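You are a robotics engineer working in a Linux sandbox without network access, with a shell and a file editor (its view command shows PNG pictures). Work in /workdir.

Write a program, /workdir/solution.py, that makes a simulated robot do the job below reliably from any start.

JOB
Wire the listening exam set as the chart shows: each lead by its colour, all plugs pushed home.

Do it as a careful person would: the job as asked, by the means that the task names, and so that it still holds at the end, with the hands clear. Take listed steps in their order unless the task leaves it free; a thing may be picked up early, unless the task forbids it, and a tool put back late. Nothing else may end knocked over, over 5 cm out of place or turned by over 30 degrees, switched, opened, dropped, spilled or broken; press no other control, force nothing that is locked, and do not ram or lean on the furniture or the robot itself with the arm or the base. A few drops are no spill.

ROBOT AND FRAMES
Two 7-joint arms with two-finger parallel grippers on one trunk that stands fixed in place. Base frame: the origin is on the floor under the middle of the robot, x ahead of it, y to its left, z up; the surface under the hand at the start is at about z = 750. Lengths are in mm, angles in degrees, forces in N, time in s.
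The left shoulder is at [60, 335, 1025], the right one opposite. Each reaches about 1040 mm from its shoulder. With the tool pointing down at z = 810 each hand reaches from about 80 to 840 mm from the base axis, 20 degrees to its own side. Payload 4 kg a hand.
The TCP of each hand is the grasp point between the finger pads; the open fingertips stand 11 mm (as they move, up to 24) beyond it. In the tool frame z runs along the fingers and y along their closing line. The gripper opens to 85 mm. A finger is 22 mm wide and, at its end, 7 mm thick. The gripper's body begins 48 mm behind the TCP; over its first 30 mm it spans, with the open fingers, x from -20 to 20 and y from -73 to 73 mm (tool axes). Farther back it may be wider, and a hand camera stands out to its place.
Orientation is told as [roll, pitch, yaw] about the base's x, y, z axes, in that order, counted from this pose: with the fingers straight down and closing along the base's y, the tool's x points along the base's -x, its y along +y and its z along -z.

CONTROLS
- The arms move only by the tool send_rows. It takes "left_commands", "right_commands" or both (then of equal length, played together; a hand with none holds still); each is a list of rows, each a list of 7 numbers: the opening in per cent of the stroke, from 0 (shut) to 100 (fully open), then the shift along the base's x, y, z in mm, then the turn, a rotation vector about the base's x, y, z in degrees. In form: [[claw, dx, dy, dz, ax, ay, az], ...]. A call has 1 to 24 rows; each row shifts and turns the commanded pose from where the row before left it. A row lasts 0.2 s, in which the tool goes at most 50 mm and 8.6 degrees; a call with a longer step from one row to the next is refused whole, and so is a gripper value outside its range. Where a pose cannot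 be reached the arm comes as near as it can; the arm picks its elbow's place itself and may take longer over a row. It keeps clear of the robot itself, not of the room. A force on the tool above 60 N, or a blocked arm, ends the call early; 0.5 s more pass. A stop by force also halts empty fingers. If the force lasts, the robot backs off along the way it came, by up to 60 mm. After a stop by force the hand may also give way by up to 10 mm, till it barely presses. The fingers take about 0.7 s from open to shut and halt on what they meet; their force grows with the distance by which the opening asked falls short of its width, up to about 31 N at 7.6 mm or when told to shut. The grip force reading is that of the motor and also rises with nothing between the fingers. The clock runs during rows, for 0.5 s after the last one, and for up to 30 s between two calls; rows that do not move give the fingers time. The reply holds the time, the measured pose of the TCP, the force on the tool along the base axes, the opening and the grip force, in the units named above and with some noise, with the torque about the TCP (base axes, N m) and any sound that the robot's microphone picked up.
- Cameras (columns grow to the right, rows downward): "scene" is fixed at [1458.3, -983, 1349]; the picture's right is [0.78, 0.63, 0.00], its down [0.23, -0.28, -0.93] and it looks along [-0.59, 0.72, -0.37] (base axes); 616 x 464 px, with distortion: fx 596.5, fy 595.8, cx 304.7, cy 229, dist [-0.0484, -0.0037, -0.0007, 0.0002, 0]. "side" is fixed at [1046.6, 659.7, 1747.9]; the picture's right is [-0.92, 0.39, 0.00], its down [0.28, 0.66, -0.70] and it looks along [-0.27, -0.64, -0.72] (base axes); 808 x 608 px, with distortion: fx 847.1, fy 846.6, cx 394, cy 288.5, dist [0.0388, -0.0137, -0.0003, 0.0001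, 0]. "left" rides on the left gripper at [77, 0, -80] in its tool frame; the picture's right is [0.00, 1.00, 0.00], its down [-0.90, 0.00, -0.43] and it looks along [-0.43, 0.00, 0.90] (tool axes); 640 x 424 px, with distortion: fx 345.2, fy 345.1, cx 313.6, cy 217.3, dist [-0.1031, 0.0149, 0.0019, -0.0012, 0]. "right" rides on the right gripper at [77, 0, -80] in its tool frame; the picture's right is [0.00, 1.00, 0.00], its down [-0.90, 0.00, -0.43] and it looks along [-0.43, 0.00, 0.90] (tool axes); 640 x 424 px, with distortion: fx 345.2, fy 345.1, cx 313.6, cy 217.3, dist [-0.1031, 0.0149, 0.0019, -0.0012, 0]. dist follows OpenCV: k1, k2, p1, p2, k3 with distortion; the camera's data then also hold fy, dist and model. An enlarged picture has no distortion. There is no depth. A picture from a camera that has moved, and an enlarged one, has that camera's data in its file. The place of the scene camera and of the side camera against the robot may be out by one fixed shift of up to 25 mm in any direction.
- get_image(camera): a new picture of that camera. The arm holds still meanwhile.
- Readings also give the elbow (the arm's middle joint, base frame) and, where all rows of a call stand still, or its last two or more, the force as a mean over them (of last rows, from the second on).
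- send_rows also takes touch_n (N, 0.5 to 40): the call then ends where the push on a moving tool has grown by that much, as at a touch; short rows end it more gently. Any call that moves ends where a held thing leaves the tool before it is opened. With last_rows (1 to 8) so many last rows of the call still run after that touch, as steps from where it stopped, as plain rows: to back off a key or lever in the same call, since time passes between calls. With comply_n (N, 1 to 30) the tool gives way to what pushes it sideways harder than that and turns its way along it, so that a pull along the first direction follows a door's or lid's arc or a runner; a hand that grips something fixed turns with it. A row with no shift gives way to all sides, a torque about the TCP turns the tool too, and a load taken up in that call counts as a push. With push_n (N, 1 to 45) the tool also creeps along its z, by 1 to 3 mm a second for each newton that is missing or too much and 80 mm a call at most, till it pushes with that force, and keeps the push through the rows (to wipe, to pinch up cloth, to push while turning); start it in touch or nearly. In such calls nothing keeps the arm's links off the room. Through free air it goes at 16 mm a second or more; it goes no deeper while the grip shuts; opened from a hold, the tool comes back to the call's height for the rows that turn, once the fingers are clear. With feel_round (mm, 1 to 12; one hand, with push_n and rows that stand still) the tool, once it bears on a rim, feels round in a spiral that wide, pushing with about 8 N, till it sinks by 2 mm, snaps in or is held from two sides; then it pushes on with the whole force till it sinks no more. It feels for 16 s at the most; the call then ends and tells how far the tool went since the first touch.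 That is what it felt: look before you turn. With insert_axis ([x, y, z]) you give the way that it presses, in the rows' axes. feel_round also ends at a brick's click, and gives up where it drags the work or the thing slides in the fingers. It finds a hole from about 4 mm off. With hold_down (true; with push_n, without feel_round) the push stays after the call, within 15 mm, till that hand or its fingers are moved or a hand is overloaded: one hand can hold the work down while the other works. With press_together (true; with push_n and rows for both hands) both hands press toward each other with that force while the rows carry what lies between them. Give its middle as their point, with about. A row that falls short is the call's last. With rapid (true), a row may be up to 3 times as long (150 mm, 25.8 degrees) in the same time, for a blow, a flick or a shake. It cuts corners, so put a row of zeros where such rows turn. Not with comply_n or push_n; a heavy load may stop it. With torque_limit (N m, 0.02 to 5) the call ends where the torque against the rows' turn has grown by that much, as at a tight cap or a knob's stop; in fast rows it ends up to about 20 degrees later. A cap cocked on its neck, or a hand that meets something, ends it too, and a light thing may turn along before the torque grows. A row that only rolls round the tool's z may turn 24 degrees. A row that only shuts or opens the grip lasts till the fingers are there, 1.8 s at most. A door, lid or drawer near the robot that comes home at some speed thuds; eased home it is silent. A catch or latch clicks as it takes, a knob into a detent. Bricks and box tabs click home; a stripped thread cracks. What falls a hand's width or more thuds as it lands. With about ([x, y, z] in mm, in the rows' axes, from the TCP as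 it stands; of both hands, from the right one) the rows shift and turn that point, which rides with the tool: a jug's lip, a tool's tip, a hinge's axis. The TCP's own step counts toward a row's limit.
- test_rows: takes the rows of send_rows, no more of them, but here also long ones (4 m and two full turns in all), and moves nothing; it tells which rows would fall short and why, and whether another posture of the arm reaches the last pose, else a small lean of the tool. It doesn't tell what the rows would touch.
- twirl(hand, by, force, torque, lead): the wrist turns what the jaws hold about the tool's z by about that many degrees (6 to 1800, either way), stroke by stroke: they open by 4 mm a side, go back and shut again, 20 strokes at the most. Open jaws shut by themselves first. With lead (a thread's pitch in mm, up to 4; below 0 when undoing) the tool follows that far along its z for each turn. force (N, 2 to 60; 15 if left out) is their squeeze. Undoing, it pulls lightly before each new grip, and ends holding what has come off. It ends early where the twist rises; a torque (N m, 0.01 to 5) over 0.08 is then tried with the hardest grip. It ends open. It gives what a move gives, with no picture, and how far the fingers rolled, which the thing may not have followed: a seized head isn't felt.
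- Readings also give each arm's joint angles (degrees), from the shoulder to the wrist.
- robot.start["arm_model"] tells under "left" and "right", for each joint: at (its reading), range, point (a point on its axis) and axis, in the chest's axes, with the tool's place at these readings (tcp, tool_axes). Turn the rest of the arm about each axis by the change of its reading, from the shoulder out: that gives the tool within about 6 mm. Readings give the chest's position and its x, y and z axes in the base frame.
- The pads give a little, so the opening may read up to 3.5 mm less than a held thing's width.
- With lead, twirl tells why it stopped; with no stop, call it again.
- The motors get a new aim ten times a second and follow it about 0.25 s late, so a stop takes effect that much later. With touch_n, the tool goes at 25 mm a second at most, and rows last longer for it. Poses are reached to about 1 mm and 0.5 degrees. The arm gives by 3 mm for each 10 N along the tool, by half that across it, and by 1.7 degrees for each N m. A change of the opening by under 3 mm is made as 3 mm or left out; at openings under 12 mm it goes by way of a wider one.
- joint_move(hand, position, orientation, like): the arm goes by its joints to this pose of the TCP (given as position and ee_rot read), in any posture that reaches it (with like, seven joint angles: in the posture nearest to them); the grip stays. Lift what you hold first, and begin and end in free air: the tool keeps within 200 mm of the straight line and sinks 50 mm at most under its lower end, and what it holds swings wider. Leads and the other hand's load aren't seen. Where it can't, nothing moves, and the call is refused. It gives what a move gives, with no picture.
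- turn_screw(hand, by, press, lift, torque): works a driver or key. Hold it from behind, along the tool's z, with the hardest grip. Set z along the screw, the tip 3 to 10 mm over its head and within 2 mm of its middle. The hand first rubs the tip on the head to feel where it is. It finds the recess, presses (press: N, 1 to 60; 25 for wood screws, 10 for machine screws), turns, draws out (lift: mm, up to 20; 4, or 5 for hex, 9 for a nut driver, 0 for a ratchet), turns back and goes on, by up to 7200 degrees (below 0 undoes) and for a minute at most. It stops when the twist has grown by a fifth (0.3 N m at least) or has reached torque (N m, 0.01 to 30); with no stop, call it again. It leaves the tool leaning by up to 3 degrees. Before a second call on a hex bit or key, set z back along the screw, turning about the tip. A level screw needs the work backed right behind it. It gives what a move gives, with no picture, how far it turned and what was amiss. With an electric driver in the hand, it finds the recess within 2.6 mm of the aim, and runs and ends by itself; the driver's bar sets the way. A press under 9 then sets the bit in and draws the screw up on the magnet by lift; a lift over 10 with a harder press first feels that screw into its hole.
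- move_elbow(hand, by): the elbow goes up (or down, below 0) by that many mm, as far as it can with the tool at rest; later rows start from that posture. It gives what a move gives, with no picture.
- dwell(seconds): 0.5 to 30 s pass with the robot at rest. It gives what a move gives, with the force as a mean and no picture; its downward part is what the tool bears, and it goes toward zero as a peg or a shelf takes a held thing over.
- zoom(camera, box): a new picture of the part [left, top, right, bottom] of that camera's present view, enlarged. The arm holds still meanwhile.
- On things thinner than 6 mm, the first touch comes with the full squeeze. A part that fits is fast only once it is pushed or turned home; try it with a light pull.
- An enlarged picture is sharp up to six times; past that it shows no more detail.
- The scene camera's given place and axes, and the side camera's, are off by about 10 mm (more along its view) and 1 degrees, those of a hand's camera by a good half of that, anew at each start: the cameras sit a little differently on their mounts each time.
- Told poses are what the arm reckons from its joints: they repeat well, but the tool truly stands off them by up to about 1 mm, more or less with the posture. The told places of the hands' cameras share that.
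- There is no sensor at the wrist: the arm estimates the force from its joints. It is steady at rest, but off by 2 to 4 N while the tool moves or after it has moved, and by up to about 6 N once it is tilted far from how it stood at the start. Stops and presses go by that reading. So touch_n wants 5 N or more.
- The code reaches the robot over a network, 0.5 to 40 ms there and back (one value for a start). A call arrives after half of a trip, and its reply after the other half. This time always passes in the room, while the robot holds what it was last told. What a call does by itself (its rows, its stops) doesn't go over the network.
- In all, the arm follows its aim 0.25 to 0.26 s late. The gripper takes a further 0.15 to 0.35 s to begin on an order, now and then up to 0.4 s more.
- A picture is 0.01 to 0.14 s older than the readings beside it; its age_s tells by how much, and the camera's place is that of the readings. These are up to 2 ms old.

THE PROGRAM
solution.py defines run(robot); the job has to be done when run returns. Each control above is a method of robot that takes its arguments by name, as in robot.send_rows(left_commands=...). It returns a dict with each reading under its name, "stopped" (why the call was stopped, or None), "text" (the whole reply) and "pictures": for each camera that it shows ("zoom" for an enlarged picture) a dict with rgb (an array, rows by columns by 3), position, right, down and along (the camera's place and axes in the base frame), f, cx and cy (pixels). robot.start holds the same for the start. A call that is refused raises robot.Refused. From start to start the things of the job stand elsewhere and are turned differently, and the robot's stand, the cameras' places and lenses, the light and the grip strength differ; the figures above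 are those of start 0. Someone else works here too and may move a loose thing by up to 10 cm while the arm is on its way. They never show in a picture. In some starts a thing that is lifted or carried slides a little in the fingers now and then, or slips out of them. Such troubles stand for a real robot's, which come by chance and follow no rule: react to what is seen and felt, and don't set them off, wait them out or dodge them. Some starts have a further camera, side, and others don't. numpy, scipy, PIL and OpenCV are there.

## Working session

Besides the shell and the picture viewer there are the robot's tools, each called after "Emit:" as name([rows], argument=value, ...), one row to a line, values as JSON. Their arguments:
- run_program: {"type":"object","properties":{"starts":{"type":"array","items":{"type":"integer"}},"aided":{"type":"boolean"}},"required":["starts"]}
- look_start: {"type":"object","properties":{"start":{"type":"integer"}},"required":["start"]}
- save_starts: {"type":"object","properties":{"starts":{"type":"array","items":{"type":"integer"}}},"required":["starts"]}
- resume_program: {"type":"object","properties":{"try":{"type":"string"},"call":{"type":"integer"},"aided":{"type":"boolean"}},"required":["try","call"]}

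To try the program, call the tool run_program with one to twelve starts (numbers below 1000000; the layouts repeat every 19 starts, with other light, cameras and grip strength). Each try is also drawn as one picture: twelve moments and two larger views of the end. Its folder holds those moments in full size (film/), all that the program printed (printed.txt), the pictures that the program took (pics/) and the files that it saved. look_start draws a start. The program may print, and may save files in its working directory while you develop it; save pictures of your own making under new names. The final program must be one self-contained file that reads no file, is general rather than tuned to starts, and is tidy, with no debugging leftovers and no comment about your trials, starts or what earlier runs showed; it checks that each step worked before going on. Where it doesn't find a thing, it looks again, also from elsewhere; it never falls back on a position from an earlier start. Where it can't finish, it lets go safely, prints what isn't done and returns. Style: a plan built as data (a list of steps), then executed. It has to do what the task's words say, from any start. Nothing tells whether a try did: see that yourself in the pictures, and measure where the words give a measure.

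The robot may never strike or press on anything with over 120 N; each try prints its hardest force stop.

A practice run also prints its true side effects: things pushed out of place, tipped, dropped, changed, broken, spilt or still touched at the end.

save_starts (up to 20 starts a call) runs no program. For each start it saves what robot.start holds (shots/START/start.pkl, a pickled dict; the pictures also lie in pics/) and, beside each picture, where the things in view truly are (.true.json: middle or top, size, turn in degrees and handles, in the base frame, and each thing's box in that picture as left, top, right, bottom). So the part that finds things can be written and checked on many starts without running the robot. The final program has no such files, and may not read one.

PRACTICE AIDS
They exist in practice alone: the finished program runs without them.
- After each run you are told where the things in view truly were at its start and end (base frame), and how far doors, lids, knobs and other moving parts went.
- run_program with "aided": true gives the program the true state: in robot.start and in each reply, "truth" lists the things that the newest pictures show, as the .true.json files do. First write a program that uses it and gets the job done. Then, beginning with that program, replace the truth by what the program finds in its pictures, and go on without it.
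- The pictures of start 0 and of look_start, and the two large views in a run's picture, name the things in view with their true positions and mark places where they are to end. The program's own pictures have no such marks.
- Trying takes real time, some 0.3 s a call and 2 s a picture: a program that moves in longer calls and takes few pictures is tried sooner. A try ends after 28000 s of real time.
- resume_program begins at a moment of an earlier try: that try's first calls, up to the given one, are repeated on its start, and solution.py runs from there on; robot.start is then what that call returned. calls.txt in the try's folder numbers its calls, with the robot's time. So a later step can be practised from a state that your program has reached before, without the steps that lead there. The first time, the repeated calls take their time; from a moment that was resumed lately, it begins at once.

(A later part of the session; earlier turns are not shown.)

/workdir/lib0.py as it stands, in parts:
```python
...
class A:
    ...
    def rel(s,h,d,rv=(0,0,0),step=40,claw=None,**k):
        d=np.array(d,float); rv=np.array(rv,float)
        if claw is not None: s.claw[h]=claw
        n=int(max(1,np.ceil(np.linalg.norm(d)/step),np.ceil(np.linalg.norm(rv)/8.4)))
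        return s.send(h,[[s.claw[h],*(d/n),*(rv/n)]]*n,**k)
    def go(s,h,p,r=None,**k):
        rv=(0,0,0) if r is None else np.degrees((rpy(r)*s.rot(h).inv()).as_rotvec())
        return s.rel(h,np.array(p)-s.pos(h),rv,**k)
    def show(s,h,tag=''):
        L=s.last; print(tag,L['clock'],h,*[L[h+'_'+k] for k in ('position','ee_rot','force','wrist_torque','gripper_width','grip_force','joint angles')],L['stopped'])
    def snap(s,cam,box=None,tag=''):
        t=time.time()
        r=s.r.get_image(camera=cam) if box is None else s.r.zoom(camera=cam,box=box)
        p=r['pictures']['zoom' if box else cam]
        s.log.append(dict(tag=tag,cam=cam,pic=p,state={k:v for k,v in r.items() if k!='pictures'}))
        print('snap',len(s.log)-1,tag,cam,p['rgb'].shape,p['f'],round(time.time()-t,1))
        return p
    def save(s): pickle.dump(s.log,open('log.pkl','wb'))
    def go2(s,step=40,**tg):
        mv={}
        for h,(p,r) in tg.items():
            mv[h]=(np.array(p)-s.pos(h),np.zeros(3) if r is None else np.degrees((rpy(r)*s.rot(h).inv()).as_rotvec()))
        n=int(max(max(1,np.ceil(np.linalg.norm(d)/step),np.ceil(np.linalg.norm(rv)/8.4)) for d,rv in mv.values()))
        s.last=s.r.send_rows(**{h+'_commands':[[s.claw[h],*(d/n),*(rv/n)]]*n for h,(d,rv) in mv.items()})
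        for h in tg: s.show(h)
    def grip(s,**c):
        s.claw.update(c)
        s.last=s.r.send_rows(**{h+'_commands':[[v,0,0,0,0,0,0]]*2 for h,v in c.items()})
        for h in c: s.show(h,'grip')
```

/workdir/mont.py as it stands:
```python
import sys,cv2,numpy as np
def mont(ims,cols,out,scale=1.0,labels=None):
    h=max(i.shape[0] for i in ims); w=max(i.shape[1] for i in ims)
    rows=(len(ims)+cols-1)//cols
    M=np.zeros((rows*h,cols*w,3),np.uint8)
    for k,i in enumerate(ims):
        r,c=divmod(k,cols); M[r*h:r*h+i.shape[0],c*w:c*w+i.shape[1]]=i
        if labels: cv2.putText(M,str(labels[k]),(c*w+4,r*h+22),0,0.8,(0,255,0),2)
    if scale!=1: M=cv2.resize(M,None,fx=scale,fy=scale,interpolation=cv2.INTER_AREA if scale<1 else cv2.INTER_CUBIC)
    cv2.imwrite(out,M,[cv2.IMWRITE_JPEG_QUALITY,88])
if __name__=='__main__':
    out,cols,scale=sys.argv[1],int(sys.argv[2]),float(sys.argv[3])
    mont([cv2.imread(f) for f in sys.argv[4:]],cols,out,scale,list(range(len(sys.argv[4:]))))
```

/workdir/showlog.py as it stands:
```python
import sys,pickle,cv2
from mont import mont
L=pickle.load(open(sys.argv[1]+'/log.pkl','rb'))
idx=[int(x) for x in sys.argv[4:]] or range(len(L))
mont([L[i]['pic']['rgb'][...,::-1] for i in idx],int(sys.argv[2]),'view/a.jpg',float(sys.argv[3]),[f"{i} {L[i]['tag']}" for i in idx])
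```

Emit:
run_program(starts=[0], aided=true)

```text
start 0: the program ran to its end; ended at 47 s after 59 calls; force stops 0; side effects: none; picture: runs/004_start0/film.png
truly, at the start (base frame, mm): grey lead middle [744.0, -110.0, 757.0]; grey plug middle [744.0, -320.0, 761.0], turned -178.0 degrees; grey plug middle [744.0, 100.0, 761.0], turned -2.0 degrees; red lead middle [642.0, -85.0, 757.0]; red plug middle [642.0, -295.0, 761.0], turned -4.0 degrees; red plug middle [642.0, 125.0, 761.0], turned -108.0 degrees; yellow lead middle [812.0, -120.0, 757.0]; yellow plug middle [812.0, -330.0, 762.0], turned -95.0 degrees; yellow plug middle [812.0, 90.0, 761.0], turned -2.0 degrees; green lead middle [710.0, -75.0, 757.0]; green plug middle [710.0, -285.0, 761.0], turned -8.0 degrees; green plug middle [710.0, 135.0, 762.0], turned -104.0 degrees; blue lead middle [778.0, -90.0, 757.0]; blue plug middle [778.0, -300.0, 761.0], turned -178.0 degrees; blue plug middle [778.0, 120.0, 761.0], turned -2.0 degrees; white lead middle [676.0, -125.0, 757.0]
truly, at the end (base frame, mm): grey lead middle [744.0, -110.0, 757.0]; grey plug middle [744.0, -320.0, 761.0], turned -163.0 degrees; grey plug middle [744.0, 100.0, 761.0], turned -137.0 degrees; red lead middle [652.0, -290.0, 780.0]; red plug middle [574.0, -441.0, 791.0], turned -103.0 degrees; red plug middle [582.0, -138.0, 791.0], turned 91.0 degrees; yellow lead middle [812.0, -120.0, 757.0]; yellow plug middle [812.0, -330.0, 762.0], turned -105.0 degrees; yellow plug middle [812.0, 90.0, 761.0], turned -6.0 degrees; green lead middle [710.0, -75.0, 757.0]; green plug middle [710.0, -285.0, 761.0], turned -6.0 degrees; green plug middle [710.0, 135.0, 762.0], turned -98.0 degrees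; blue lead middle [778.0, -90.0, 757.0]; blue plug middle [778.0, -300.0, 761.0], turned -178.0 degrees; blue plug middle [778.0, 120.0, 761.0], turned -2.0 degrees; white lead middle [676.0, -125.0, 757.0]
22.0, 14.5, -21.3, 89.7, -37.3] None
ins 35.5 left [611.5, -138.7, 811.0] [0.2, 0.2, -179.8] [0.8, -4.3, 0.8] [0.35, 0.29, 0.31] 14.0 30.6 [42.9, 75.6, 21.9, 16.3, -21.3, 88.9, -37.1] None
ins 36.2 left [608.7, -138.5, 811.1] [0.3, 0.1, -179.8] [0.8, -4.5, 1.4] [0.31, 0.19, 0.31] 14.0 30.7 [43.4, 74.7, 21.8, 18.6, -21.2, 87.8, -36.8] None
ins 36.9 left [607.2, -138.7, 811.0] [0.2, 0.2, -179.7] [1.6, -4.6, 1.7] [0.19, -0.07, 0.22] 14.0 30.6 [43.7, 74.1, 21.9, 19.9, -21.1, 87.0, -36.7] None
ins 37.6 left [606.1, -138.5, 811.0] [0.3, 0.4, -179.6] [4.3, -5.5, 1.1] [0.09, -0.15, 0.33] 14.0 30.7 [44.1, 73.3, 21.9, 21.9, -21.0, 85.8, -36.5] None
ins 38.3 left [605.3, -138.6, 811.4] [0.4, 0.7, -179.5] [6.8, -7.0, 0.2] [0.13, -0.17, 0.29] 14.0 30.0 [44.5, 72.5, 21.9, 23.7, -20.9, 84.5, -36.3] None
ins 39.0 left [602.8, -138.5, 811.4] [0.4, 0.8, -179.6] [7.7, -5.2, 0.9] [0.18, -0.06, 0.27] 14.0 31.3 [45.4, 72.0, 24.6, 25.3, -23.3, 83.9, -35.5] None
ins 39.8 left [600.4, -138.5, 811.5] [0.4, 0.8, -179.6] [8.4, -6.3, 0.9] [0.16, -0.08, 0.21] 14.0 30.9 [45.8, 71.4, 24.6, 26.8, -23.3, 83.1, -35.3] None
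ins 40.5 left [599.0, -138.7, 811.6] [0.4, 0.9, -179.6] [9.6, -6.4, -0.5] [0.26, 0.02, 0.32] 14.0 30.9 [46.1, 71.0, 24.6, 27.8, -23.2, 82.5, -35.2] None
ins 41.2 left [598.1, -138.4, 811.6] [0.5, 1.1, -179.5] [12.5, -7.6, -1.1] [0.13, -0.1, 0.34] 14.0 31.0 [46.3, 70.5, 24.6, 29.0, -23.1, 81.7, -35.1] None
ins 41.9 left [597.0, -138.6, 811.9] [0.5, 1.3, -179.5] [14.1, -7.5, -2.2] [0.12, -0.23, 0.37] 14.0 31.2 [46.7, 70.1, 24.7, 30.0, -23.0, 81.0, -35.1] None
ins 42.6 left [596.2, -138.4, 811.9] [0.6, 1.6, -179.5] [15.8, -8.6, -3.2] [0.27, -0.57, 0.29] 14.0 31.5 [47.0, 69.5, 24.7, 31.3, -22.9, 80.1, -34.9] None
snap 12 in left (422, 640, 3) 1133.5 0.5
grip 44.8 left [596.2, -138.5, 811.8] [0.6, 1.5, -179.4] [-0.7, -1.2, 0.0] [0.38, -0.19, 0.23] 25.5 0.1 [46.9, 69.7, 24.7, 30.9, -22.9, 80.4, -35.0] None
grip 44.8 right [588.7, -441.1, 811.6] [0.2, 0.4, 179.8] [1.9, -0.1, -1.4] [-0.06, 0.32, 0.03] 25.5 0.1 [-25.4, 47.7, -23.9, 84.4, 22.4, 52.3, -5.4] None
 47.1 left [601.6, -136.7, 871.6] [0.0, -0.8, 179.5] [-1.2, -1.2, -0.5] [0.26, -0.04, 0.18] 25.5 0.1 [41.0, 76.4, 27.3, 2.3, -27.6, 102.2, -39.5] None
 47.1 right [617.1, -439.0, 898.9] [-0.1, -0.2, -179.8] [1.1, 0.0, -3.1] [-0.03, 0.1, 0.01] 25.5 0.1 [-24.2, 44.9, -25.6, 71.4, 19.0, 68.1, -1.8] None
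snap 13 end scene (462, 616, 3) 1065.9 0.7
snap 14 end left (424, 640, 3) 345.2 0.5
snap 15 end right (424, 640, 3) 345.2 0.5
```

```bash
cd /workdir; cut -c1-150 runs/004_start0/printed.txt | grep -v snap; python3 showlog.py runs/004_start0 4 0.78
```

```text
 1.8 left [600.3, 149.7, 1039.5] [0.0, 0.3, 45.2] [-1.0, -2.1, -0.8] [0.37, 0.06, -0.01] 85.3 0.1 [6.9, 40.0, -26.7, 53.5, 16.5, 89.8, 106.8] None
 1.8 right [599.6, -350.3, 1039.3] [-0.3, 0.1, -44.9] [-0.1, 1.7, -2.2] [-0.32, 0.05, 0.04] 85.3 0.0 [-27.8, 44.4, -60.9, 61.0, 37.7, 93.2, 113.0] Non
 3.6 left [642.0, 112.0, 830.1] [0.1, -0.6, 89.8] [-0.9, -2.7, 0.6] [0.34, 0.05, 0.08] 29.1 0.1 [14.6, 54.7, -13.9, 61.3, 13.0, 65.7, 62.0] None
 3.6 right [642.4, -280.2, 830.7] [0.4, -0.1, -90.1] [-0.4, -0.9, -2.2] [0.12, -0.01, 0.04] 29.9 0.1 [-16.0, 56.7, -44.9, 72.0, 40.2, 66.7, 58.9] None
 4.4 left [642.2, 111.1, 800.1] [0.0, 0.4, 89.9] [0.2, -2.3, -0.3] [0.32, 0.12, 0.1] 29.1 0.0 [14.0, 56.6, -14.1, 63.3, 12.9, 61.4, 62.0] None
 4.4 right [642.2, -281.2, 799.6] [-0.3, 0.0, -90.1] [0.4, -1.2, -1.1] [0.29, 0.07, 0.02] 29.9 0.2 [-15.6, 59.3, -43.5, 72.5, 41.1, 64.2, 58.6] None
 5.7 left [641.8, 110.8, 782.3] [-0.1, -0.3, 89.9] [-1.8, -0.6, 4.9] [0.07, 0.21, 0.16] 29.6 1.0 [14.6, 57.9, -13.5, 63.9, 13.6, 59.6, 61.3] None
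 5.7 right [641.3, -281.7, 782.1] [0.1, 0.2, -90.0] [0.4, -0.8, 2.4] [0.13, 0.12, 0.05] 30.4 0.8 [-15.7, 60.3, -42.7, 73.9, 41.9, 61.4, 57.9] None
grip 7.2 left [641.9, 110.3, 782.2] [-0.2, -0.2, 89.8] [-2.3, -2.9, 3.0] [0.27, 0.08, 0.15] 14.0 30.8 [14.6, 57.9, -13.5, 63.9, 13.6, 59.5, 61.3] None
grip 7.2 right [641.7, -280.5, 781.6] [0.1, 0.2, -90.0] [-0.6, 0.6, 2.3] [-0.03, 0.11, 0.15] 14.0 30.8 [-15.6, 60.4, -42.7, 73.8, 41.9, 61.4, 57.9] No
 8.9 left [641.7, 101.5, 848.7] [0.1, 0.0, 90.2] [-0.6, -2.4, -1.3] [0.48, -0.03, 0.07] 14.0 31.0 [15.2, 53.9, -14.4, 59.4, 12.4, 68.1, 61.3] None
 8.9 right [642.2, -271.4, 849.6] [-0.2, 0.0, -90.0] [1.0, 0.5, -2.2] [-0.16, 0.16, -0.05] 14.0 30.8 [-14.7, 55.4, -44.6, 69.9, 38.1, 69.4, 59.8] None
 12.0 left [654.7, -83.2, 849.2] [0.2, 0.3, 159.8] [-1.9, -2.3, -0.7] [0.35, -0.17, 0.03] 14.0 30.4 [34.7, 77.9, 1.2, 3.6, -1.3, 98.2, -14.4] None
 12.0 right [658.1, -415.0, 848.6] [0.2, -0.3, -166.0] [0.3, 0.6, -2.4] [0.01, 0.0, 0.07] 14.0 30.3 [-20.6, 53.3, -27.9, 65.1, 24.3, 67.3, 7.1] None
 14.4 left [637.4, -115.7, 825.1] [0.1, 0.5, 172.5] [0.2, -1.7, 0.0] [0.23, 0.09, 0.24] 14.0 30.3 [37.8, 80.5, 9.7, 1.7, -9.5, 97.3, -29.9] None
 14.4 right [636.6, -433.1, 820.2] [0.0, -0.1, -176.4] [1.1, 0.9, -1.5] [-0.03, 0.17, -0.02] 14.0 30.7 [-22.7, 52.5, -25.1, 71.9, 22.8, 60.4, -1.5] No
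 19.4 left [624.2, -136.4, 809.9] [0.3, 0.5, -179.9] [-0.1, -1.2, 0.2] [0.35, 0.28, 0.27] 14.0 30.8 [39.7, 81.8, 19.1, 1.1, -19.0, 96.5, -39.4] None
 19.4 right [626.3, -440.2, 810.7] [0.0, -0.2, -179.9] [0.6, 0.8, -0.4] [-0.08, 0.04, 0.0] 14.0 30.6 [-23.4, 52.1, -24.2, 74.6, 22.4, 58.1, -4.2] None
ins 20.2 right [623.4, -440.0, 810.9] [0.0, -0.1, -179.9] [0.5, 0.5, -1.7] [-0.03, -0.02, 0.01] 14.0 30.8 [-23.6, 51.8, -24.1, 75.4, 22.4, 57.6, -4.3]
ins 20.9 right [621.2, -440.8, 810.8] [0.0, -0.1, -179.9] [0.5, -0.3, -2.3] [0.08, -0.02, 0.07] 14.0 30.5 [-23.8, 51.6, -24.2, 75.9, 22.4, 57.4, -4.3]
ins 21.6 right [617.8, -440.4, 810.5] [0.0, -0.2, -179.9] [1.6, -0.1, -1.3] [0.14, 0.08, 0.13] 14.0 31.2 [-23.9, 51.2, -24.1, 76.7, 22.4, 56.9, -4.4] 
ins 22.4 right [616.9, -440.4, 811.0] [0.0, -0.2, -179.9] [3.2, -1.4, -0.1] [0.23, 0.15, 0.17] 14.0 30.7 [-23.9, 51.0, -24.1, 77.0, 22.4, 56.8, -4.4] 
ins 23.1 right [613.7, -440.5, 811.0] [0.0, -0.2, -179.9] [2.1, -1.7, -0.2] [0.13, 0.15, 0.09] 14.0 30.6 [-24.1, 50.8, -24.1, 77.6, 22.4, 56.6, -4.5] 
ins 23.8 right [610.6, -440.8, 811.2] [0.0, -0.3, -179.8] [1.9, -1.7, -1.2] [0.01, 0.16, 0.1] 14.0 30.7 [-24.3, 50.4, -24.2, 78.4, 22.4, 56.2, -4.5] N
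ins 24.5 right [609.4, -440.5, 811.2] [0.0, -0.1, -179.8] [2.6, -1.4, -2.3] [-0.01, 0.04, 0.03] 14.0 30.7 [-24.4, 50.2, -24.1, 78.9, 22.4, 55.7, -4.5]
ins 25.2 right [607.7, -440.8, 811.6] [0.1, 0.3, 179.9] [5.5, -2.1, -2.1] [0.04, 0.02, 0.07] 14.0 30.9 [-24.5, 49.7, -24.0, 79.8, 22.4, 54.9, -5.0] No
ins 25.9 right [605.2, -440.7, 811.4] [0.2, 0.3, 179.9] [4.1, -1.0, -2.1] [-0.11, -0.12, 0.12] 14.0 31.0 [-24.6, 49.4, -24.0, 80.5, 22.5, 54.4, -5.1] 
ins 26.7 right [603.2, -440.6, 811.4] [0.2, 0.4, 179.9] [5.4, -3.6, -2.1] [0.14, 0.03, 0.11] 14.0 31.3 [-24.6, 49.2, -23.9, 81.0, 22.5, 54.1, -5.1] No
ins 27.4 right [601.7, -440.6, 811.7] [0.2, 0.5, 179.9] [6.9, -3.6, -1.5] [0.21, 0.13, 0.15] 14.0 31.3 [-24.8, 48.9, -24.0, 81.5, 22.5, 53.7, -5.1] No
ins 28.1 right [600.3, -440.8, 812.0] [0.2, 0.8, 180.0] [9.7, -2.4, -2.4] [0.0, 0.0, 0.17] 14.0 30.2 [-24.9, 48.6, -24.0, 82.3, 22.5, 53.0, -5.2] None
ins 28.8 right [599.4, -440.7, 812.1] [0.2, 1.2, 180.0] [12.9, -2.9, -4.0] [0.03, -0.07, 0.17] 14.0 31.4 [-25.1, 48.2, -24.0, 83.0, 22.6, 52.3, -5.3] 
ins 29.5 right [598.1, -440.6, 812.4] [0.3, 1.3, 180.0] [15.3, -3.9, -2.5] [0.17, 0.16, 0.19] 14.0 30.4 [-25.2, 48.0, -23.9, 83.4, 22.6, 52.0, -5.4] N
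ins 30.2 right [595.2, -440.7, 812.4] [0.3, 1.2, 179.9] [14.1, -2.8, -2.6] [-0.08, -0.07, 0.19] 14.0 31.0 [-25.3, 47.7, -23.9, 84.0, 22.6, 51.7, -5.5]
ins 30.9 right [592.9, -441.1, 812.3] [0.3, 1.2, 179.9] [14.5, -2.7, -5.8] [-0.09, 0.14, 0.13] 14.0 30.5 [-25.4, 47.6, -23.9, 84.5, 22.6, 51.5, -5.5] 
ins 31.9 left [623.3, -137.1, 809.9] [0.3, 0.4, -180.0] [-0.4, -1.6, -0.6] [0.27, 0.05, 0.25] 14.0 31.0 [39.9, 81.5, 19.0, 1.8, -18.9, 96.3, -39.4] No
ins 32.6 left [620.8, -137.1, 809.9] [0.0, 0.1, -179.9] [-0.6, -1.6, 0.4] [0.2, 0.04, 0.02] 14.0 31.0 [40.1, 81.3, 19.0, 2.4, -18.8, 96.3, -39.4] None
ins 33.3 left [619.1, -137.9, 809.7] [0.0, 0.1, -179.9] [0.1, -1.3, 0.2] [0.1, 0.16, 0.09] 14.0 30.7 [40.9, 79.8, 22.0, 6.1, -21.7, 94.4, -38.7] None
ins 34.0 left [616.1, -138.0, 810.7] [0.1, 0.1, -180.0] [0.1, -2.4, 0.2] [0.48, 0.24, 0.33] 14.0 31.0 [41.9, 77.7, 22.0, 11.3, -21.4, 91.7, -37.7] Non
ins 34.8 left [615.5, -137.9, 811.1] [0.2, 0.4, -179.8] [3.1, -4.7, -0.8] [0.45, 0.01, 0.2] 14.0 30.9 [42.4, 76.3, 22.0, 14.5, -21.3, 89.7, -37.3] Non
ins 35.5 left [611.5, -138.7, 811.0] [0.2, 0.2, -179.8] [0.8, -4.3, 0.8] [0.35, 0.29, 0.31] 14.0 30.6 [42.9, 75.6, 21.9, 16.3, -21.3, 88.9, -37.1] Non
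ins 36.2 left [608.7, -138.5, 811.1] [0.3, 0.1, -179.8] [0.8, -4.5, 1.4] [0.31, 0.19, 0.31] 14.0 30.7 [43.4, 74.7, 21.8, 18.6, -21.2, 87.8, -36.8] Non
ins 36.9 left [607.2, -138.7, 811.0] [0.2, 0.2, -179.7] [1.6, -4.6, 1.7] [0.19, -0.07, 0.22] 14.0 30.6 [43.7, 74.1, 21.9, 19.9, -21.1, 87.0, -36.7] No
ins 37.6 left [606.1, -138.5, 811.0] [0.3, 0.4, -179.6] [4.3, -5.5, 1.1] [0.09, -0.15, 0.33] 14.0 30.7 [44.1, 73.3, 21.9, 21.9, -21.0, 85.8, -36.5] No
ins 38.3 left [605.3, -138.6, 811.4] [0.4, 0.7, -179.5] [6.8, -7.0, 0.2] [0.13, -0.17, 0.29] 14.0 30.0 [44.5, 72.5, 21.9, 23.7, -20.9, 84.5, -36.3] No
ins 39.0 left [602.8, -138.5, 811.4] [0.4, 0.8, -179.6] [7.7, -5.2, 0.9] [0.18, -0.06, 0.27] 14.0 31.3 [45.4, 72.0, 24.6, 25.3, -23.3, 83.9, -35.5] No
ins 39.8 left [600.4, -138.5, 811.5] [0.4, 0.8, -179.6] [8.4, -6.3, 0.9] [0.16, -0.08, 0.21] 14.0 30.9 [45.8, 71.4, 24.6, 26.8, -23.3, 83.1, -35.3] No
ins 40.5 left [599.0, -138.7, 811.6] [0.4, 0.9, -179.6] [9.6, -6.4, -0.5] [0.26, 0.02, 0.32] 14.0 30.9 [46.1, 71.0, 24.6, 27.8, -23.2, 82.5, -35.2] No
ins 41.2 left [598.1, -138.4, 811.6] [0.5, 1.1, -179.5] [12.5, -7.6, -1.1] [0.13, -0.1, 0.34] 14.0 31.0 [46.3, 70.5, 24.6, 29.0, -23.1, 81.7, -35.1] N
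ins 41.9 left [597.0, -138.6, 811.9] [0.5, 1.3, -179.5] [14.1, -7.5, -2.2] [0.12, -0.23, 0.37] 14.0 31.2 [46.7, 70.1, 24.7, 30.0, -23.0, 81.0, -35.1] 
ins 42.6 left [596.2, -138.4, 811.9] [0.6, 1.6, -179.5] [15.8, -8.6, -3.2] [0.27, -0.57, 0.29] 14.0 31.5 [47.0, 69.5, 24.7, 31.3, -22.9, 80.1, -34.9] 
grip 44.8 left [596.2, -138.5, 811.8] [0.6, 1.5, -179.4] [-0.7, -1.2, 0.0] [0.38, -0.19, 0.23] 25.5 0.1 [46.9, 69.7, 24.7, 30.9, -22.9, 80.4, -35.0] N
grip 44.8 right [588.7, -441.1, 811.6] [0.2, 0.4, 179.8] [1.9, -0.1, -1.4] [-0.06, 0.32, 0.03] 25.5 0.1 [-25.4, 47.7, -23.9, 84.4, 22.4, 52.3, -5.4] N
 47.1 left [601.6, -136.7, 871.6] [0.0, -0.8, 179.5] [-1.2, -1.2, -0.5] [0.26, -0.04, 0.18] 25.5 0.1 [41.0, 76.4, 27.3, 2.3, -27.6, 102.2, -39.5] None
 47.1 right [617.1, -439.0, 898.9] [-0.1, -0.2, -179.8] [1.1, 0.0, -3.1] [-0.03, 0.1, 0.01] 25.5 0.1 [-24.2, 44.9, -25.6, 71.4, 19.0, 68.1, -1.8] None
```

View /workdir/view/a.jpg

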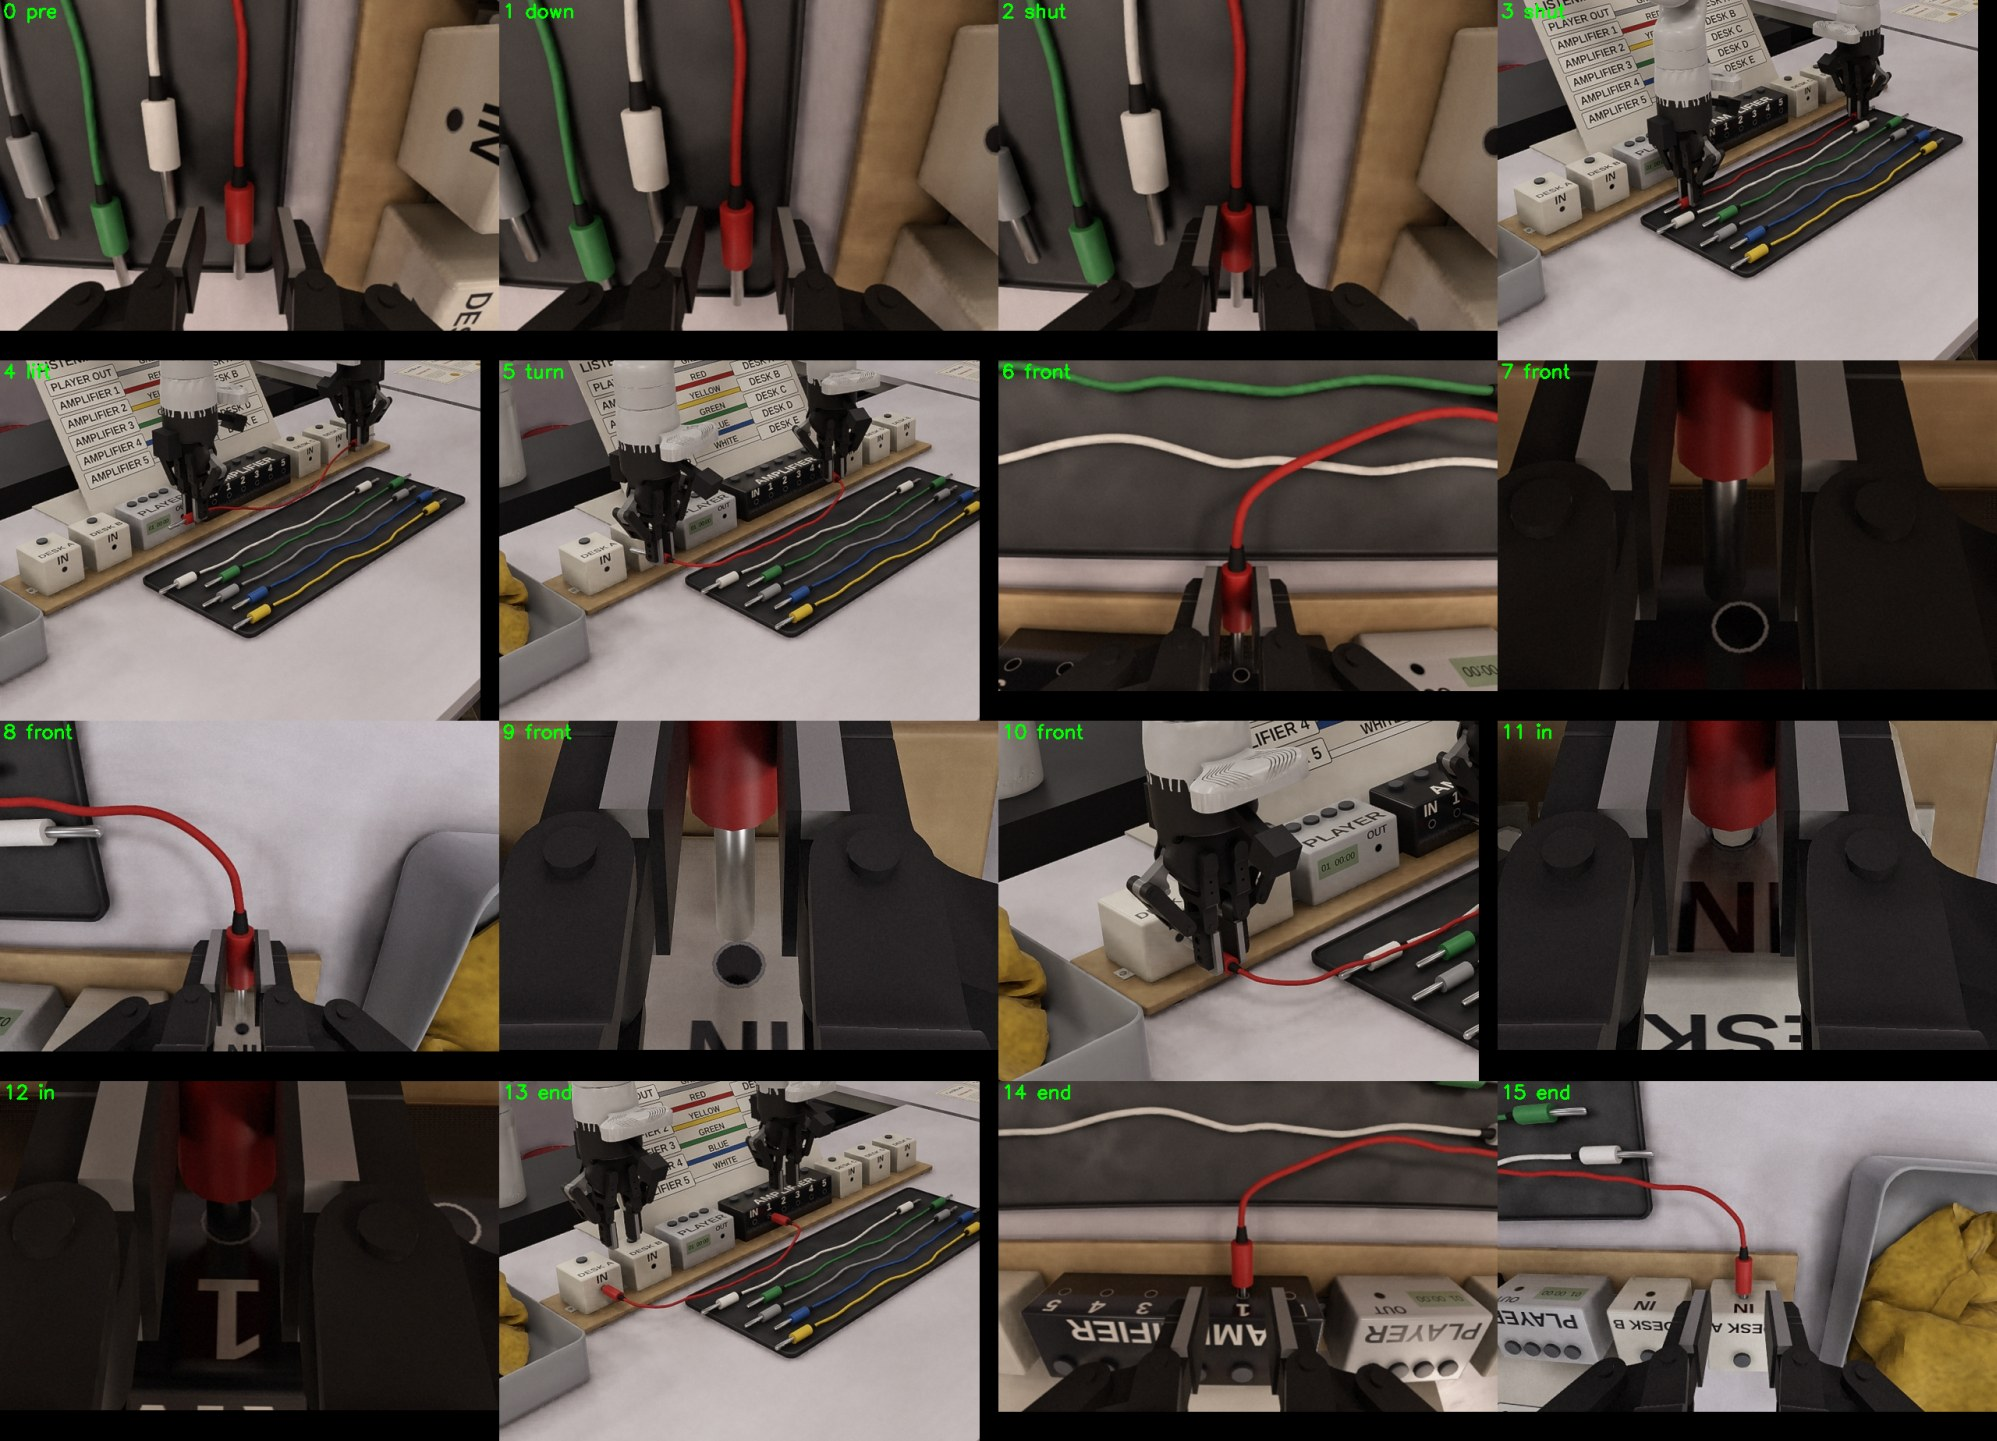

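```bash
cd /workdir; cat lib0.py > solution.py; cat >> solution.py <<'E'
def run(robot):
    a=A(robot)
    a.go2(left=([600,150,1040],[0,0,45]),right=([600,-350,1040],[0,0,-45]))
    a.claw=dict(left=25,right=25)
    a.go2(left=([642,109,830],[0,0,90]),right=([642,-279,830],[0,0,-90]))
    a.go2(left=([643,109,800],[0,0,90]),right=([643,-279,800],[0,0,-90]))
    a.go2(step=8,left=([643,109,780],[0,0,90]),right=([643,-279,780],[0,0,-90]))
    a.grip(left=0,right=0)
    for h in ('left','right'): a.snap(h,[194,235,434,424],tag='shut')
    a.go2(step=15,left=([642,101,850],[0,0,90]),right=([642,-271,850],[0,0,-90]))
    a.go2(step=20,left=([650,-130,840],[10,0,180]),right=([660,-440,850],[0,0,180]))
    a.go2(step=20,left=([628,-135,810],[10,0,180]),right=([628,-440.5,810.5],[0,0,180]))
    h='right'
    for dy,dz in ((0,0),(2,0),(-2,0),(0,2),(0,-2),(3,0),(-3,0),(0,3),(0,-3),(4,0),(0,4),(0,-4)):
        a.go(h,[626,-440.5+dy,810.5+dz],[0,0,180]); a.show(h,f'pre {dy} {dz}')
        a.rel(h,[-14,0,0],step=3); a.show(h,'   in')
        a.rel(h,[14,0,0],step=7)
    a.go(h,[626,-440.5,810.5],[0,0,180])
    a.snap(h,[194,235,434,424],tag='front')
    a.rel(h,[-20,0,0],step=4)
    for i in range(16):
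        a.rel(h,[-2.5,0,0],step=2.5); a.show(h,'ins')
        x=[l for l in a.last['text'].split('\n') if not l.startswith(('left','right','clock','chest'))]
        if x: print(x)
        if a.last[h+'_force'][0]>45 or a.last['stopped']: break
    a.snap(h,[194,235,434,424],tag='in')
    for i in range(8):
        a.rel(h,[2.5,0,0],step=2.5); a.show(h,'back')
        if a.last[h+'_force'][0]<-4: break
    a.grip(right=30)
    a.snap(h,[194,235,434,424],tag='open')
    a.save()
E
```

```text
(no output)
```

Emit:
run_program(starts=[0], aided=true)

```text
start 0: the program ran to its end; ended at 72 s after 76 calls; force stops 0; side effects: exam red lead b is still touched; picture: runs/005_start0/film.png
truly, at the start (base frame, mm): grey lead middle [744.0, -110.0, 757.0]; grey plug middle [744.0, -320.0, 761.0], turned -178.0 degrees; grey plug middle [744.0, 100.0, 761.0], turned -2.0 degrees; red lead middle [642.0, -85.0, 757.0]; red plug middle [642.0, -295.0, 761.0], turned -4.0 degrees; red plug middle [642.0, 125.0, 761.0], turned -108.0 degrees; yellow lead middle [812.0, -120.0, 757.0]; yellow plug middle [812.0, -330.0, 762.0], turned -95.0 degrees; yellow plug middle [812.0, 90.0, 761.0], turned -2.0 degrees; green lead middle [710.0, -75.0, 757.0]; green plug middle [710.0, -285.0, 761.0], turned -8.0 degrees; green plug middle [710.0, 135.0, 762.0], turned -104.0 degrees; blue lead middle [778.0, -90.0, 757.0]; blue plug middle [778.0, -300.0, 761.0], turned -178.0 degrees; blue plug middle [778.0, 120.0, 761.0], turned -2.0 degrees; white lead middle [676.0, -125.0, 757.0]
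truly, at the end (base frame, mm): grey lead middle [744.0, -110.0, 757.0]; grey plug middle [744.0, -320.0, 761.0], turned -178.0 degrees; grey plug middle [744.0, 100.0, 761.0], turned -2.0 degrees; red lead middle [663.0, -279.0, 766.0]; red plug middle [569.0, -454.0, 760.0], turned 136.0 degrees; red plug middle [612.0, -138.0, 791.0], turned 86.0 degrees; yellow lead middle [812.0, -120.0, 757.0]; yellow plug middle [812.0, -330.0, 762.0], turned -97.0 degrees; yellow plug middle [812.0, 90.0, 761.0], turned -2.0 degrees; green lead middle [710.0, -75.0, 757.0]; green plug middle [710.0, -285.0, 761.0], turned -8.0 degrees; green plug middle [710.0, 135.0, 762.0], turned -102.0 degrees; blue lead middle [778.0, -90.0, 757.0]; blue plug middle [778.0, -300.0, 761.0], turned -178.0 degrees; blue plug middle [778.0, 120.0, 761.0], turned -2.0 degrees; white lead middle [676.0, -125.0, 757.0]
[12.2, -0.4, -1.3] [-0.07, 0.13, 0.01] 13.5 30.8 [-26.4, 47.3, -25.3, 85.3, 23.6, 51.7, -6.3] None
ins 60.9 right [585.0, -440.7, 813.6] [0.1, 0.9, 179.9] [11.9, -0.7, -1.1] [-0.1, 0.07, 0.09] 13.5 30.4 [-26.5, 47.1, -25.3, 85.8, 23.6, 51.5, -6.3] None
ins 61.6 right [582.1, -440.5, 813.2] [0.1, 0.8, 179.9] [10.6, -0.6, -0.5] [-0.09, 0.08, 0.11] 13.5 31.2 [-26.6, 46.9, -25.2, 86.3, 23.5, 51.2, -6.3] None
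ins 62.3 right [579.5, -440.6, 813.7] [0.1, 0.9, 179.9] [11.7, -1.0, -1.0] [-0.08, 0.06, 0.21] 13.5 30.9 [-26.8, 46.5, -25.3, 87.0, 23.5, 50.8, -6.4] None
ins 63.0 right [577.5, -440.7, 813.5] [0.1, 0.8, 179.9] [12.7, -0.3, 0.9] [-0.02, 0.18, 0.16] 13.5 31.0 [-26.9, 46.4, -25.3, 87.4, 23.5, 50.6, -6.4] None
ins 63.8 right [575.2, -440.5, 813.5] [0.1, 0.9, 179.9] [10.9, -0.4, -1.6] [-0.13, -0.01, 0.19] 13.5 30.8 [-27.0, 46.1, -25.2, 87.9, 23.5, 50.3, -6.4] None
ins 64.5 right [573.0, -440.6, 813.6] [0.1, 0.9, 179.9] [12.9, -1.2, -1.2] [0.11, 0.22, 0.15] 13.5 30.4 [-27.2, 45.9, -25.2, 88.5, 23.5, 49.9, -6.5] None
snap 3 in right (422, 640, 3) 731.6 0.5
back 65.2 right [573.1, -440.7, 813.3] [0.1, 0.5, 179.8] [9.7, -0.3, -0.8] [0.03, 0.28, 0.13] 13.5 31.0 [-27.0, 46.1, -25.2, 88.0, 23.4, 50.5, -6.4] None
back 65.9 right [573.1, -440.7, 813.1] [0.1, 0.3, 179.8] [6.7, -0.5, -0.4] [-0.02, 0.3, 0.15] 13.5 31.1 [-26.9, 46.3, -25.1, 87.7, 23.4, 50.9, -6.3] None
back 66.6 right [573.2, -440.6, 810.5] [0.0, 0.0, 179.8] [1.6, -1.8, -0.2] [0.15, 0.15, 0.14] 13.5 30.4 [-26.8, 46.7, -25.0, 87.4, 23.4, 51.2, -6.3] None
back 67.3 right [576.2, -440.5, 810.2] [0.0, 0.0, 179.8] [-0.1, 0.9, -1.9] [-0.24, 0.02, 0.06] 13.5 30.5 [-26.6, 47.0, -25.0, 86.8, 23.3, 51.5, -6.2] None
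back 68.1 right [578.3, -440.8, 810.9] [0.0, 0.0, 179.8] [-1.2, -0.4, -2.5] [-0.05, -0.07, 0.05] 13.5 31.0 [-26.5, 47.2, -25.0, 86.2, 23.3, 51.8, -6.1] None
back 68.8 right [580.7, -440.4, 810.4] [0.0, 0.0, 179.8] [0.2, 0.9, -3.6] [-0.17, 0.1, 0.05] 13.5 30.7 [-26.3, 47.4, -24.9, 85.8, 23.3, 52.0, -6.2] None
back 69.5 right [583.3, -440.5, 810.2] [0.0, 0.0, 179.8] [-0.4, -0.4, -2.0] [0.0, -0.04, 0.05] 13.5 30.7 [-26.2, 47.7, -24.9, 85.1, 23.2, 52.3, -6.1] None
back 70.2 right [585.3, -440.6, 810.6] [0.0, 0.0, 179.8] [0.8, -0.1, -1.8] [-0.05, 0.08, -0.07] 13.5 30.8 [-26.1, 47.9, -24.9, 84.6, 23.2, 52.7, -6.0] None
grip 71.5 right [585.3, -440.7, 810.6] [0.0, 0.0, 179.8] [0.9, -0.6, -1.5] [0.0, 0.09, -0.07] 25.5 0.1 [-26.1, 47.9, -24.9, 84.6, 23.2, 52.7, -6.0] None
snap 4 open right (422, 640, 3) 731.6 0.5
```

```bash
cd /workdir; cut -d']' -f1-5 runs/005_start0/printed.txt | sed 's/\[[^][]*$//' | grep -v snap; python3 showlog.py runs/005_start0 3 1
```

```text
 1.8 left [600.0, 150.2, 1039.7] [0.1, 0.3, 45.2] [-0.9, -2.2, -0.3] [0.4, 0.08, 0.08] 85.3 0.1 
 1.8 right [600.4, -349.9, 1039.5] [-0.2, 0.5, -44.9] [0.0, 1.5, -2.7] [-0.29, 0.03, 0.0] 85.3 0.0 
 3.5 left [641.9, 108.5, 830.6] [0.0, -0.2, 89.8] [-1.2, -2.5, 1.2] [0.26, 0.09, 0.12] 20.8 0.1 
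 3.5 right [641.7, -280.1, 831.0] [-0.1, -0.7, -90.3] [0.2, -1.0, -2.0] [0.14, 0.01, 0.07] 21.3 0.1 
 4.3 left [643.0, 109.9, 799.1] [0.1, -0.2, 89.8] [-0.3, -2.7, 0.0] [0.44, 0.07, 0.14] 20.8 0.1 
 4.3 right [642.5, -278.6, 798.9] [0.2, 0.1, -89.6] [0.0, -1.2, -1.1] [0.26, -0.03, 0.03] 21.3 0.1 
 5.5 left [643.7, 108.9, 780.4] [-0.1, -0.2, 90.2] [-0.9, -1.4, 0.9] [0.23, 0.14, 0.16] 20.8 0.0 
 5.5 right [643.2, -278.8, 780.8] [0.3, 0.1, -90.2] [0.2, 0.1, -0.2] [0.13, -0.1, -0.04] 21.3 0.1 
grip 6.8 left [643.6, 108.1, 781.1] [-0.3, 0.1, 90.2] [-1.3, -2.3, 0.7] [0.19, -0.02, 0.09] 13.5 31.0 
grip 6.8 right [643.1, -278.8, 780.8] [0.3, 0.1, -90.2] [0.5, -0.3, -0.6] [0.18, -0.03, -0.04] 13.5 31.1 
 8.5 left [641.8, 101.5, 849.2] [0.4, 0.0, 90.2] [-0.9, -1.6, -0.5] [0.3, 0.05, 0.16] 13.5 30.8 
 8.5 right [642.4, -270.6, 849.7] [-0.3, 0.2, -90.2] [0.5, -0.3, -1.9] [0.05, 0.04, 0.03] 13.5 30.7 
 11.7 left [649.6, -130.3, 839.7] [9.8, 0.0, 179.6] [-1.7, -0.3, -1.0] [0.11, -0.11, 0.17] 14.0 30.9 
 11.7 right [660.1, -440.3, 849.4] [-0.3, -0.1, -179.7] [0.1, -0.2, -1.5] [-0.07, 0.05, 0.01] 14.0 30.9 
 12.9 left [628.5, -134.9, 810.9] [9.8, 0.0, -179.8] [-0.9, -1.7, 0.9] [0.31, 0.11, 0.11] 13.5 30.8 
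 12.9 right [627.1, -440.6, 811.0] [0.3, 0.1, 179.9] [1.3, -1.6, -2.3] [0.33, 0.15, -0.1] 14.0 30.0 
pre 0 0 13.6 right [626.9, -440.3, 810.1] [-0.1, -0.1, 180.0] [0.7, 0.8, -1.4] [-0.09, 0.04, 0.05] 14.0 30.7 
   in 15.1 right [612.4, -440.5, 810.6] [0.1, -0.1, -179.9] [0.8, -0.1, -0.3] [-0.02, 0.24, -0.11] 14.0 30.7 
pre 2 0 16.7 right [626.4, -438.3, 810.2] [0.1, -0.1, -179.9] [0.5, -1.2, -2.3] [0.17, 0.25, 0.14] 14.0 30.9 
   in 18.2 right [611.9, -440.4, 810.7] [0.2, -0.1, -179.8] [2.4, -2.1, -2.0] [-0.11, 0.17, 0.17] 14.0 31.2 
pre -2 0 19.9 right [626.7, -442.7, 809.9] [-0.2, 0.2, -179.9] [-0.2, 1.2, -3.6] [-0.15, -0.04, -0.06] 14.0 30.6 
   in 21.4 right [612.2, -441.5, 810.6] [-0.1, 0.1, 180.0] [1.4, 3.0, -0.7] [0.08, 0.23, -0.01] 13.5 30.8 
pre 0 2 23.0 right [626.5, -440.0, 812.5] [0.1, 0.1, -179.9] [-0.3, -1.1, -2.5] [0.14, -0.09, 0.0] 14.0 31.0 
   in 24.5 right [612.1, -440.5, 811.9] [0.1, 0.2, -179.9] [2.2, -1.6, -3.1] [-0.04, 0.16, 0.05] 13.5 30.8 
pre 0 -2 26.2 right [625.8, -440.4, 808.6] [0.1, 0.1, -179.9] [1.2, -0.4, -1.3] [0.13, 0.1, 0.01] 14.0 31.2 
   in 27.7 right [611.9, -441.1, 809.6] [0.1, 0.1, -179.9] [1.2, -0.7, 0.2] [0.07, 0.04, 0.06] 13.5 30.5 
pre 3 0 29.3 right [625.6, -437.3, 811.6] [0.1, 0.1, -179.9] [1.0, -0.8, -2.5] [0.14, 0.1, 0.05] 13.5 31.2 
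   in 30.8 right [618.1, -438.4, 812.5] [0.1, 1.5, 179.7] [10.6, -1.2, -2.8] [0.05, -0.27, 0.17] 13.5 31.1 
pre -3 0 32.5 right [626.6, -443.0, 811.0] [0.0, 0.2, -179.8] [-0.1, 1.3, -2.1] [-0.16, 0.08, 0.01] 13.5 29.8 
   in 34.0 right [613.0, -441.6, 810.4] [-0.1, 0.4, 180.0] [3.2, 2.5, -4.4] [-0.01, 0.03, -0.11] 13.5 30.6 
pre 0 3 35.6 right [626.0, -439.9, 813.9] [0.0, 0.2, -179.8] [0.4, 0.1, -2.3] [-0.16, -0.15, 0.02] 14.0 31.0 
   in 37.1 right [618.2, -440.0, 814.5] [-0.1, 0.9, -179.8] [10.6, 0.2, -3.8] [-0.06, -0.28, -0.02] 13.5 30.9 
pre 0 -3 38.9 right [626.2, -440.6, 807.9] [-0.1, -0.1, -179.9] [0.8, 0.1, -1.1] [-0.08, 0.11, 0.09] 13.5 30.9 
   in 40.4 right [612.7, -441.2, 808.9] [0.0, -0.1, 179.7] [2.7, -1.6, 1.5] [0.16, 0.28, -0.04] 13.5 30.9 
pre 4 0 42.0 right [626.7, -436.2, 811.9] [0.1, 0.0, -179.7] [0.1, -0.8, -2.6] [0.02, -0.03, -0.04] 13.5 31.2 
   in 43.6 right [618.3, -436.9, 812.4] [0.1, 1.1, -179.7] [13.2, -0.1, -4.1] [0.05, -0.23, -0.11] 13.5 31.1 
pre 0 4 45.2 right [626.2, -441.0, 814.7] [0.0, 0.0, 179.8] [0.4, 0.4, -1.3] [-0.11, 0.01, 0.13] 13.5 30.1 
   in 46.7 right [618.1, -441.1, 816.0] [0.1, 1.2, 179.8] [11.1, -0.6, -4.8] [-0.04, -0.45, 0.13] 13.5 30.6 
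pre 0 -4 48.3 right [626.5, -441.1, 806.7] [-0.3, 0.4, -179.8] [0.7, -0.2, -1.9] [0.01, 0.07, 0.07] 13.5 31.1 
   in 49.9 right [612.4, -441.0, 807.8] [-0.3, 0.4, -179.7] [2.1, -0.2, 1.4] [-0.01, 0.21, 0.0] 13.5 30.9 
ins 53.7 right [611.2, -440.6, 814.8] [0.2, 1.3, 179.9] [13.8, -0.5, -1.8] [0.02, -0.45, 0.1] 13.5 30.8 
ins 54.5 right [609.9, -440.6, 815.1] [0.2, 1.4, 179.9] [14.6, -1.5, -1.1] [0.1, -0.25, 0.07] 13.5 30.3 
ins 55.2 right [608.3, -440.8, 815.4] [0.1, 1.5, 179.8] [16.3, -1.9, -0.9] [0.1, -0.17, 0.0] 13.5 30.8 
ins 55.9 right [602.1, -441.1, 813.4] [0.1, 1.0, 179.8] [12.9, 0.4, -2.1] [-0.09, 0.07, 0.01] 13.5 31.6 
ins 56.6 right [599.6, -440.9, 813.1] [0.1, 0.9, 179.8] [12.0, -0.6, -1.6] [0.02, -0.06, -0.02] 13.5 31.0 
ins 57.3 right [596.8, -440.9, 813.9] [0.1, 0.9, 179.8] [12.5, 0.1, -1.2] [-0.01, 0.02, 0.02] 13.5 30.7 
ins 58.0 right [594.1, -440.9, 813.6] [0.1, 0.9, 179.8] [12.0, -1.8, -1.1] [0.2, -0.02, -0.01] 13.5 30.8 
ins 58.7 right [592.6, -441.0, 813.5] [0.1, 0.9, 179.8] [11.9, -0.4, -1.0] [0.05, -0.05, -0.05] 13.5 30.6 
ins 59.5 right [590.0, -440.9, 813.7] [0.1, 0.9, 179.8] [11.6, -1.8, -0.9] [0.2, 0.13, -0.01] 13.5 30.7 
ins 60.2 right [587.6, -440.9, 813.5] [0.1, 1.0, 179.9] [12.2, -0.4, -1.3] [-0.07, 0.13, 0.01] 13.5 30.8 
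ins 60.9 right [585.0, -440.7, 813.6] [0.1, 0.9, 179.9] [11.9, -0.7, -1.1] [-0.1, 0.07, 0.09] 13.5 30.4 
ins 61.6 right [582.1, -440.5, 813.2] [0.1, 0.8, 179.9] [10.6, -0.6, -0.5] [-0.09, 0.08, 0.11] 13.5 31.2 
ins 62.3 right [579.5, -440.6, 813.7] [0.1, 0.9, 179.9] [11.7, -1.0, -1.0] [-0.08, 0.06, 0.21] 13.5 30.9 
ins 63.0 right [577.5, -440.7, 813.5] [0.1, 0.8, 179.9] [12.7, -0.3, 0.9] [-0.02, 0.18, 0.16] 13.5 31.0 
ins 63.8 right [575.2, -440.5, 813.5] [0.1, 0.9, 179.9] [10.9, -0.4, -1.6] [-0.13, -0.01, 0.19] 13.5 30.8 
ins 64.5 right [573.0, -440.6, 813.6] [0.1, 0.9, 179.9] [12.9, -1.2, -1.2] [0.11, 0.22, 0.15] 13.5 30.4 
back 65.2 right [573.1, -440.7, 813.3] [0.1, 0.5, 179.8] [9.7, -0.3, -0.8] [0.03, 0.28, 0.13] 13.5 31.0 
back 65.9 right [573.1, -440.7, 813.1] [0.1, 0.3, 179.8] [6.7, -0.5, -0.4] [-0.02, 0.3, 0.15] 13.5 31.1 
back 66.6 right [573.2, -440.6, 810.5] [0.0, 0.0, 179.8] [1.6, -1.8, -0.2] [0.15, 0.15, 0.14] 13.5 30.4 
back 67.3 right [576.2, -440.5, 810.2] [0.0, 0.0, 179.8] [-0.1, 0.9, -1.9] [-0.24, 0.02, 0.06] 13.5 30.5 
back 68.1 right [578.3, -440.8, 810.9] [0.0, 0.0, 179.8] [-1.2, -0.4, -2.5] [-0.05, -0.07, 0.05] 13.5 31.0 
back 68.8 right [580.7, -440.4, 810.4] [0.0, 0.0, 179.8] [0.2, 0.9, -3.6] [-0.17, 0.1, 0.05] 13.5 30.7 
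back 69.5 right [583.3, -440.5, 810.2] [0.0, 0.0, 179.8] [-0.4, -0.4, -2.0] [0.0, -0.04, 0.05] 13.5 30.7 
back 70.2 right [585.3, -440.6, 810.6] [0.0, 0.0, 179.8] [0.8, -0.1, -1.8] [-0.05, 0.08, -0.07] 13.5 30.8 
grip 71.5 right [585.3, -440.7, 810.6] [0.0, 0.0, 179.8] [0.9, -0.6, -1.5] [0.0, 0.09, -0.07] 25.5 0.1 
```

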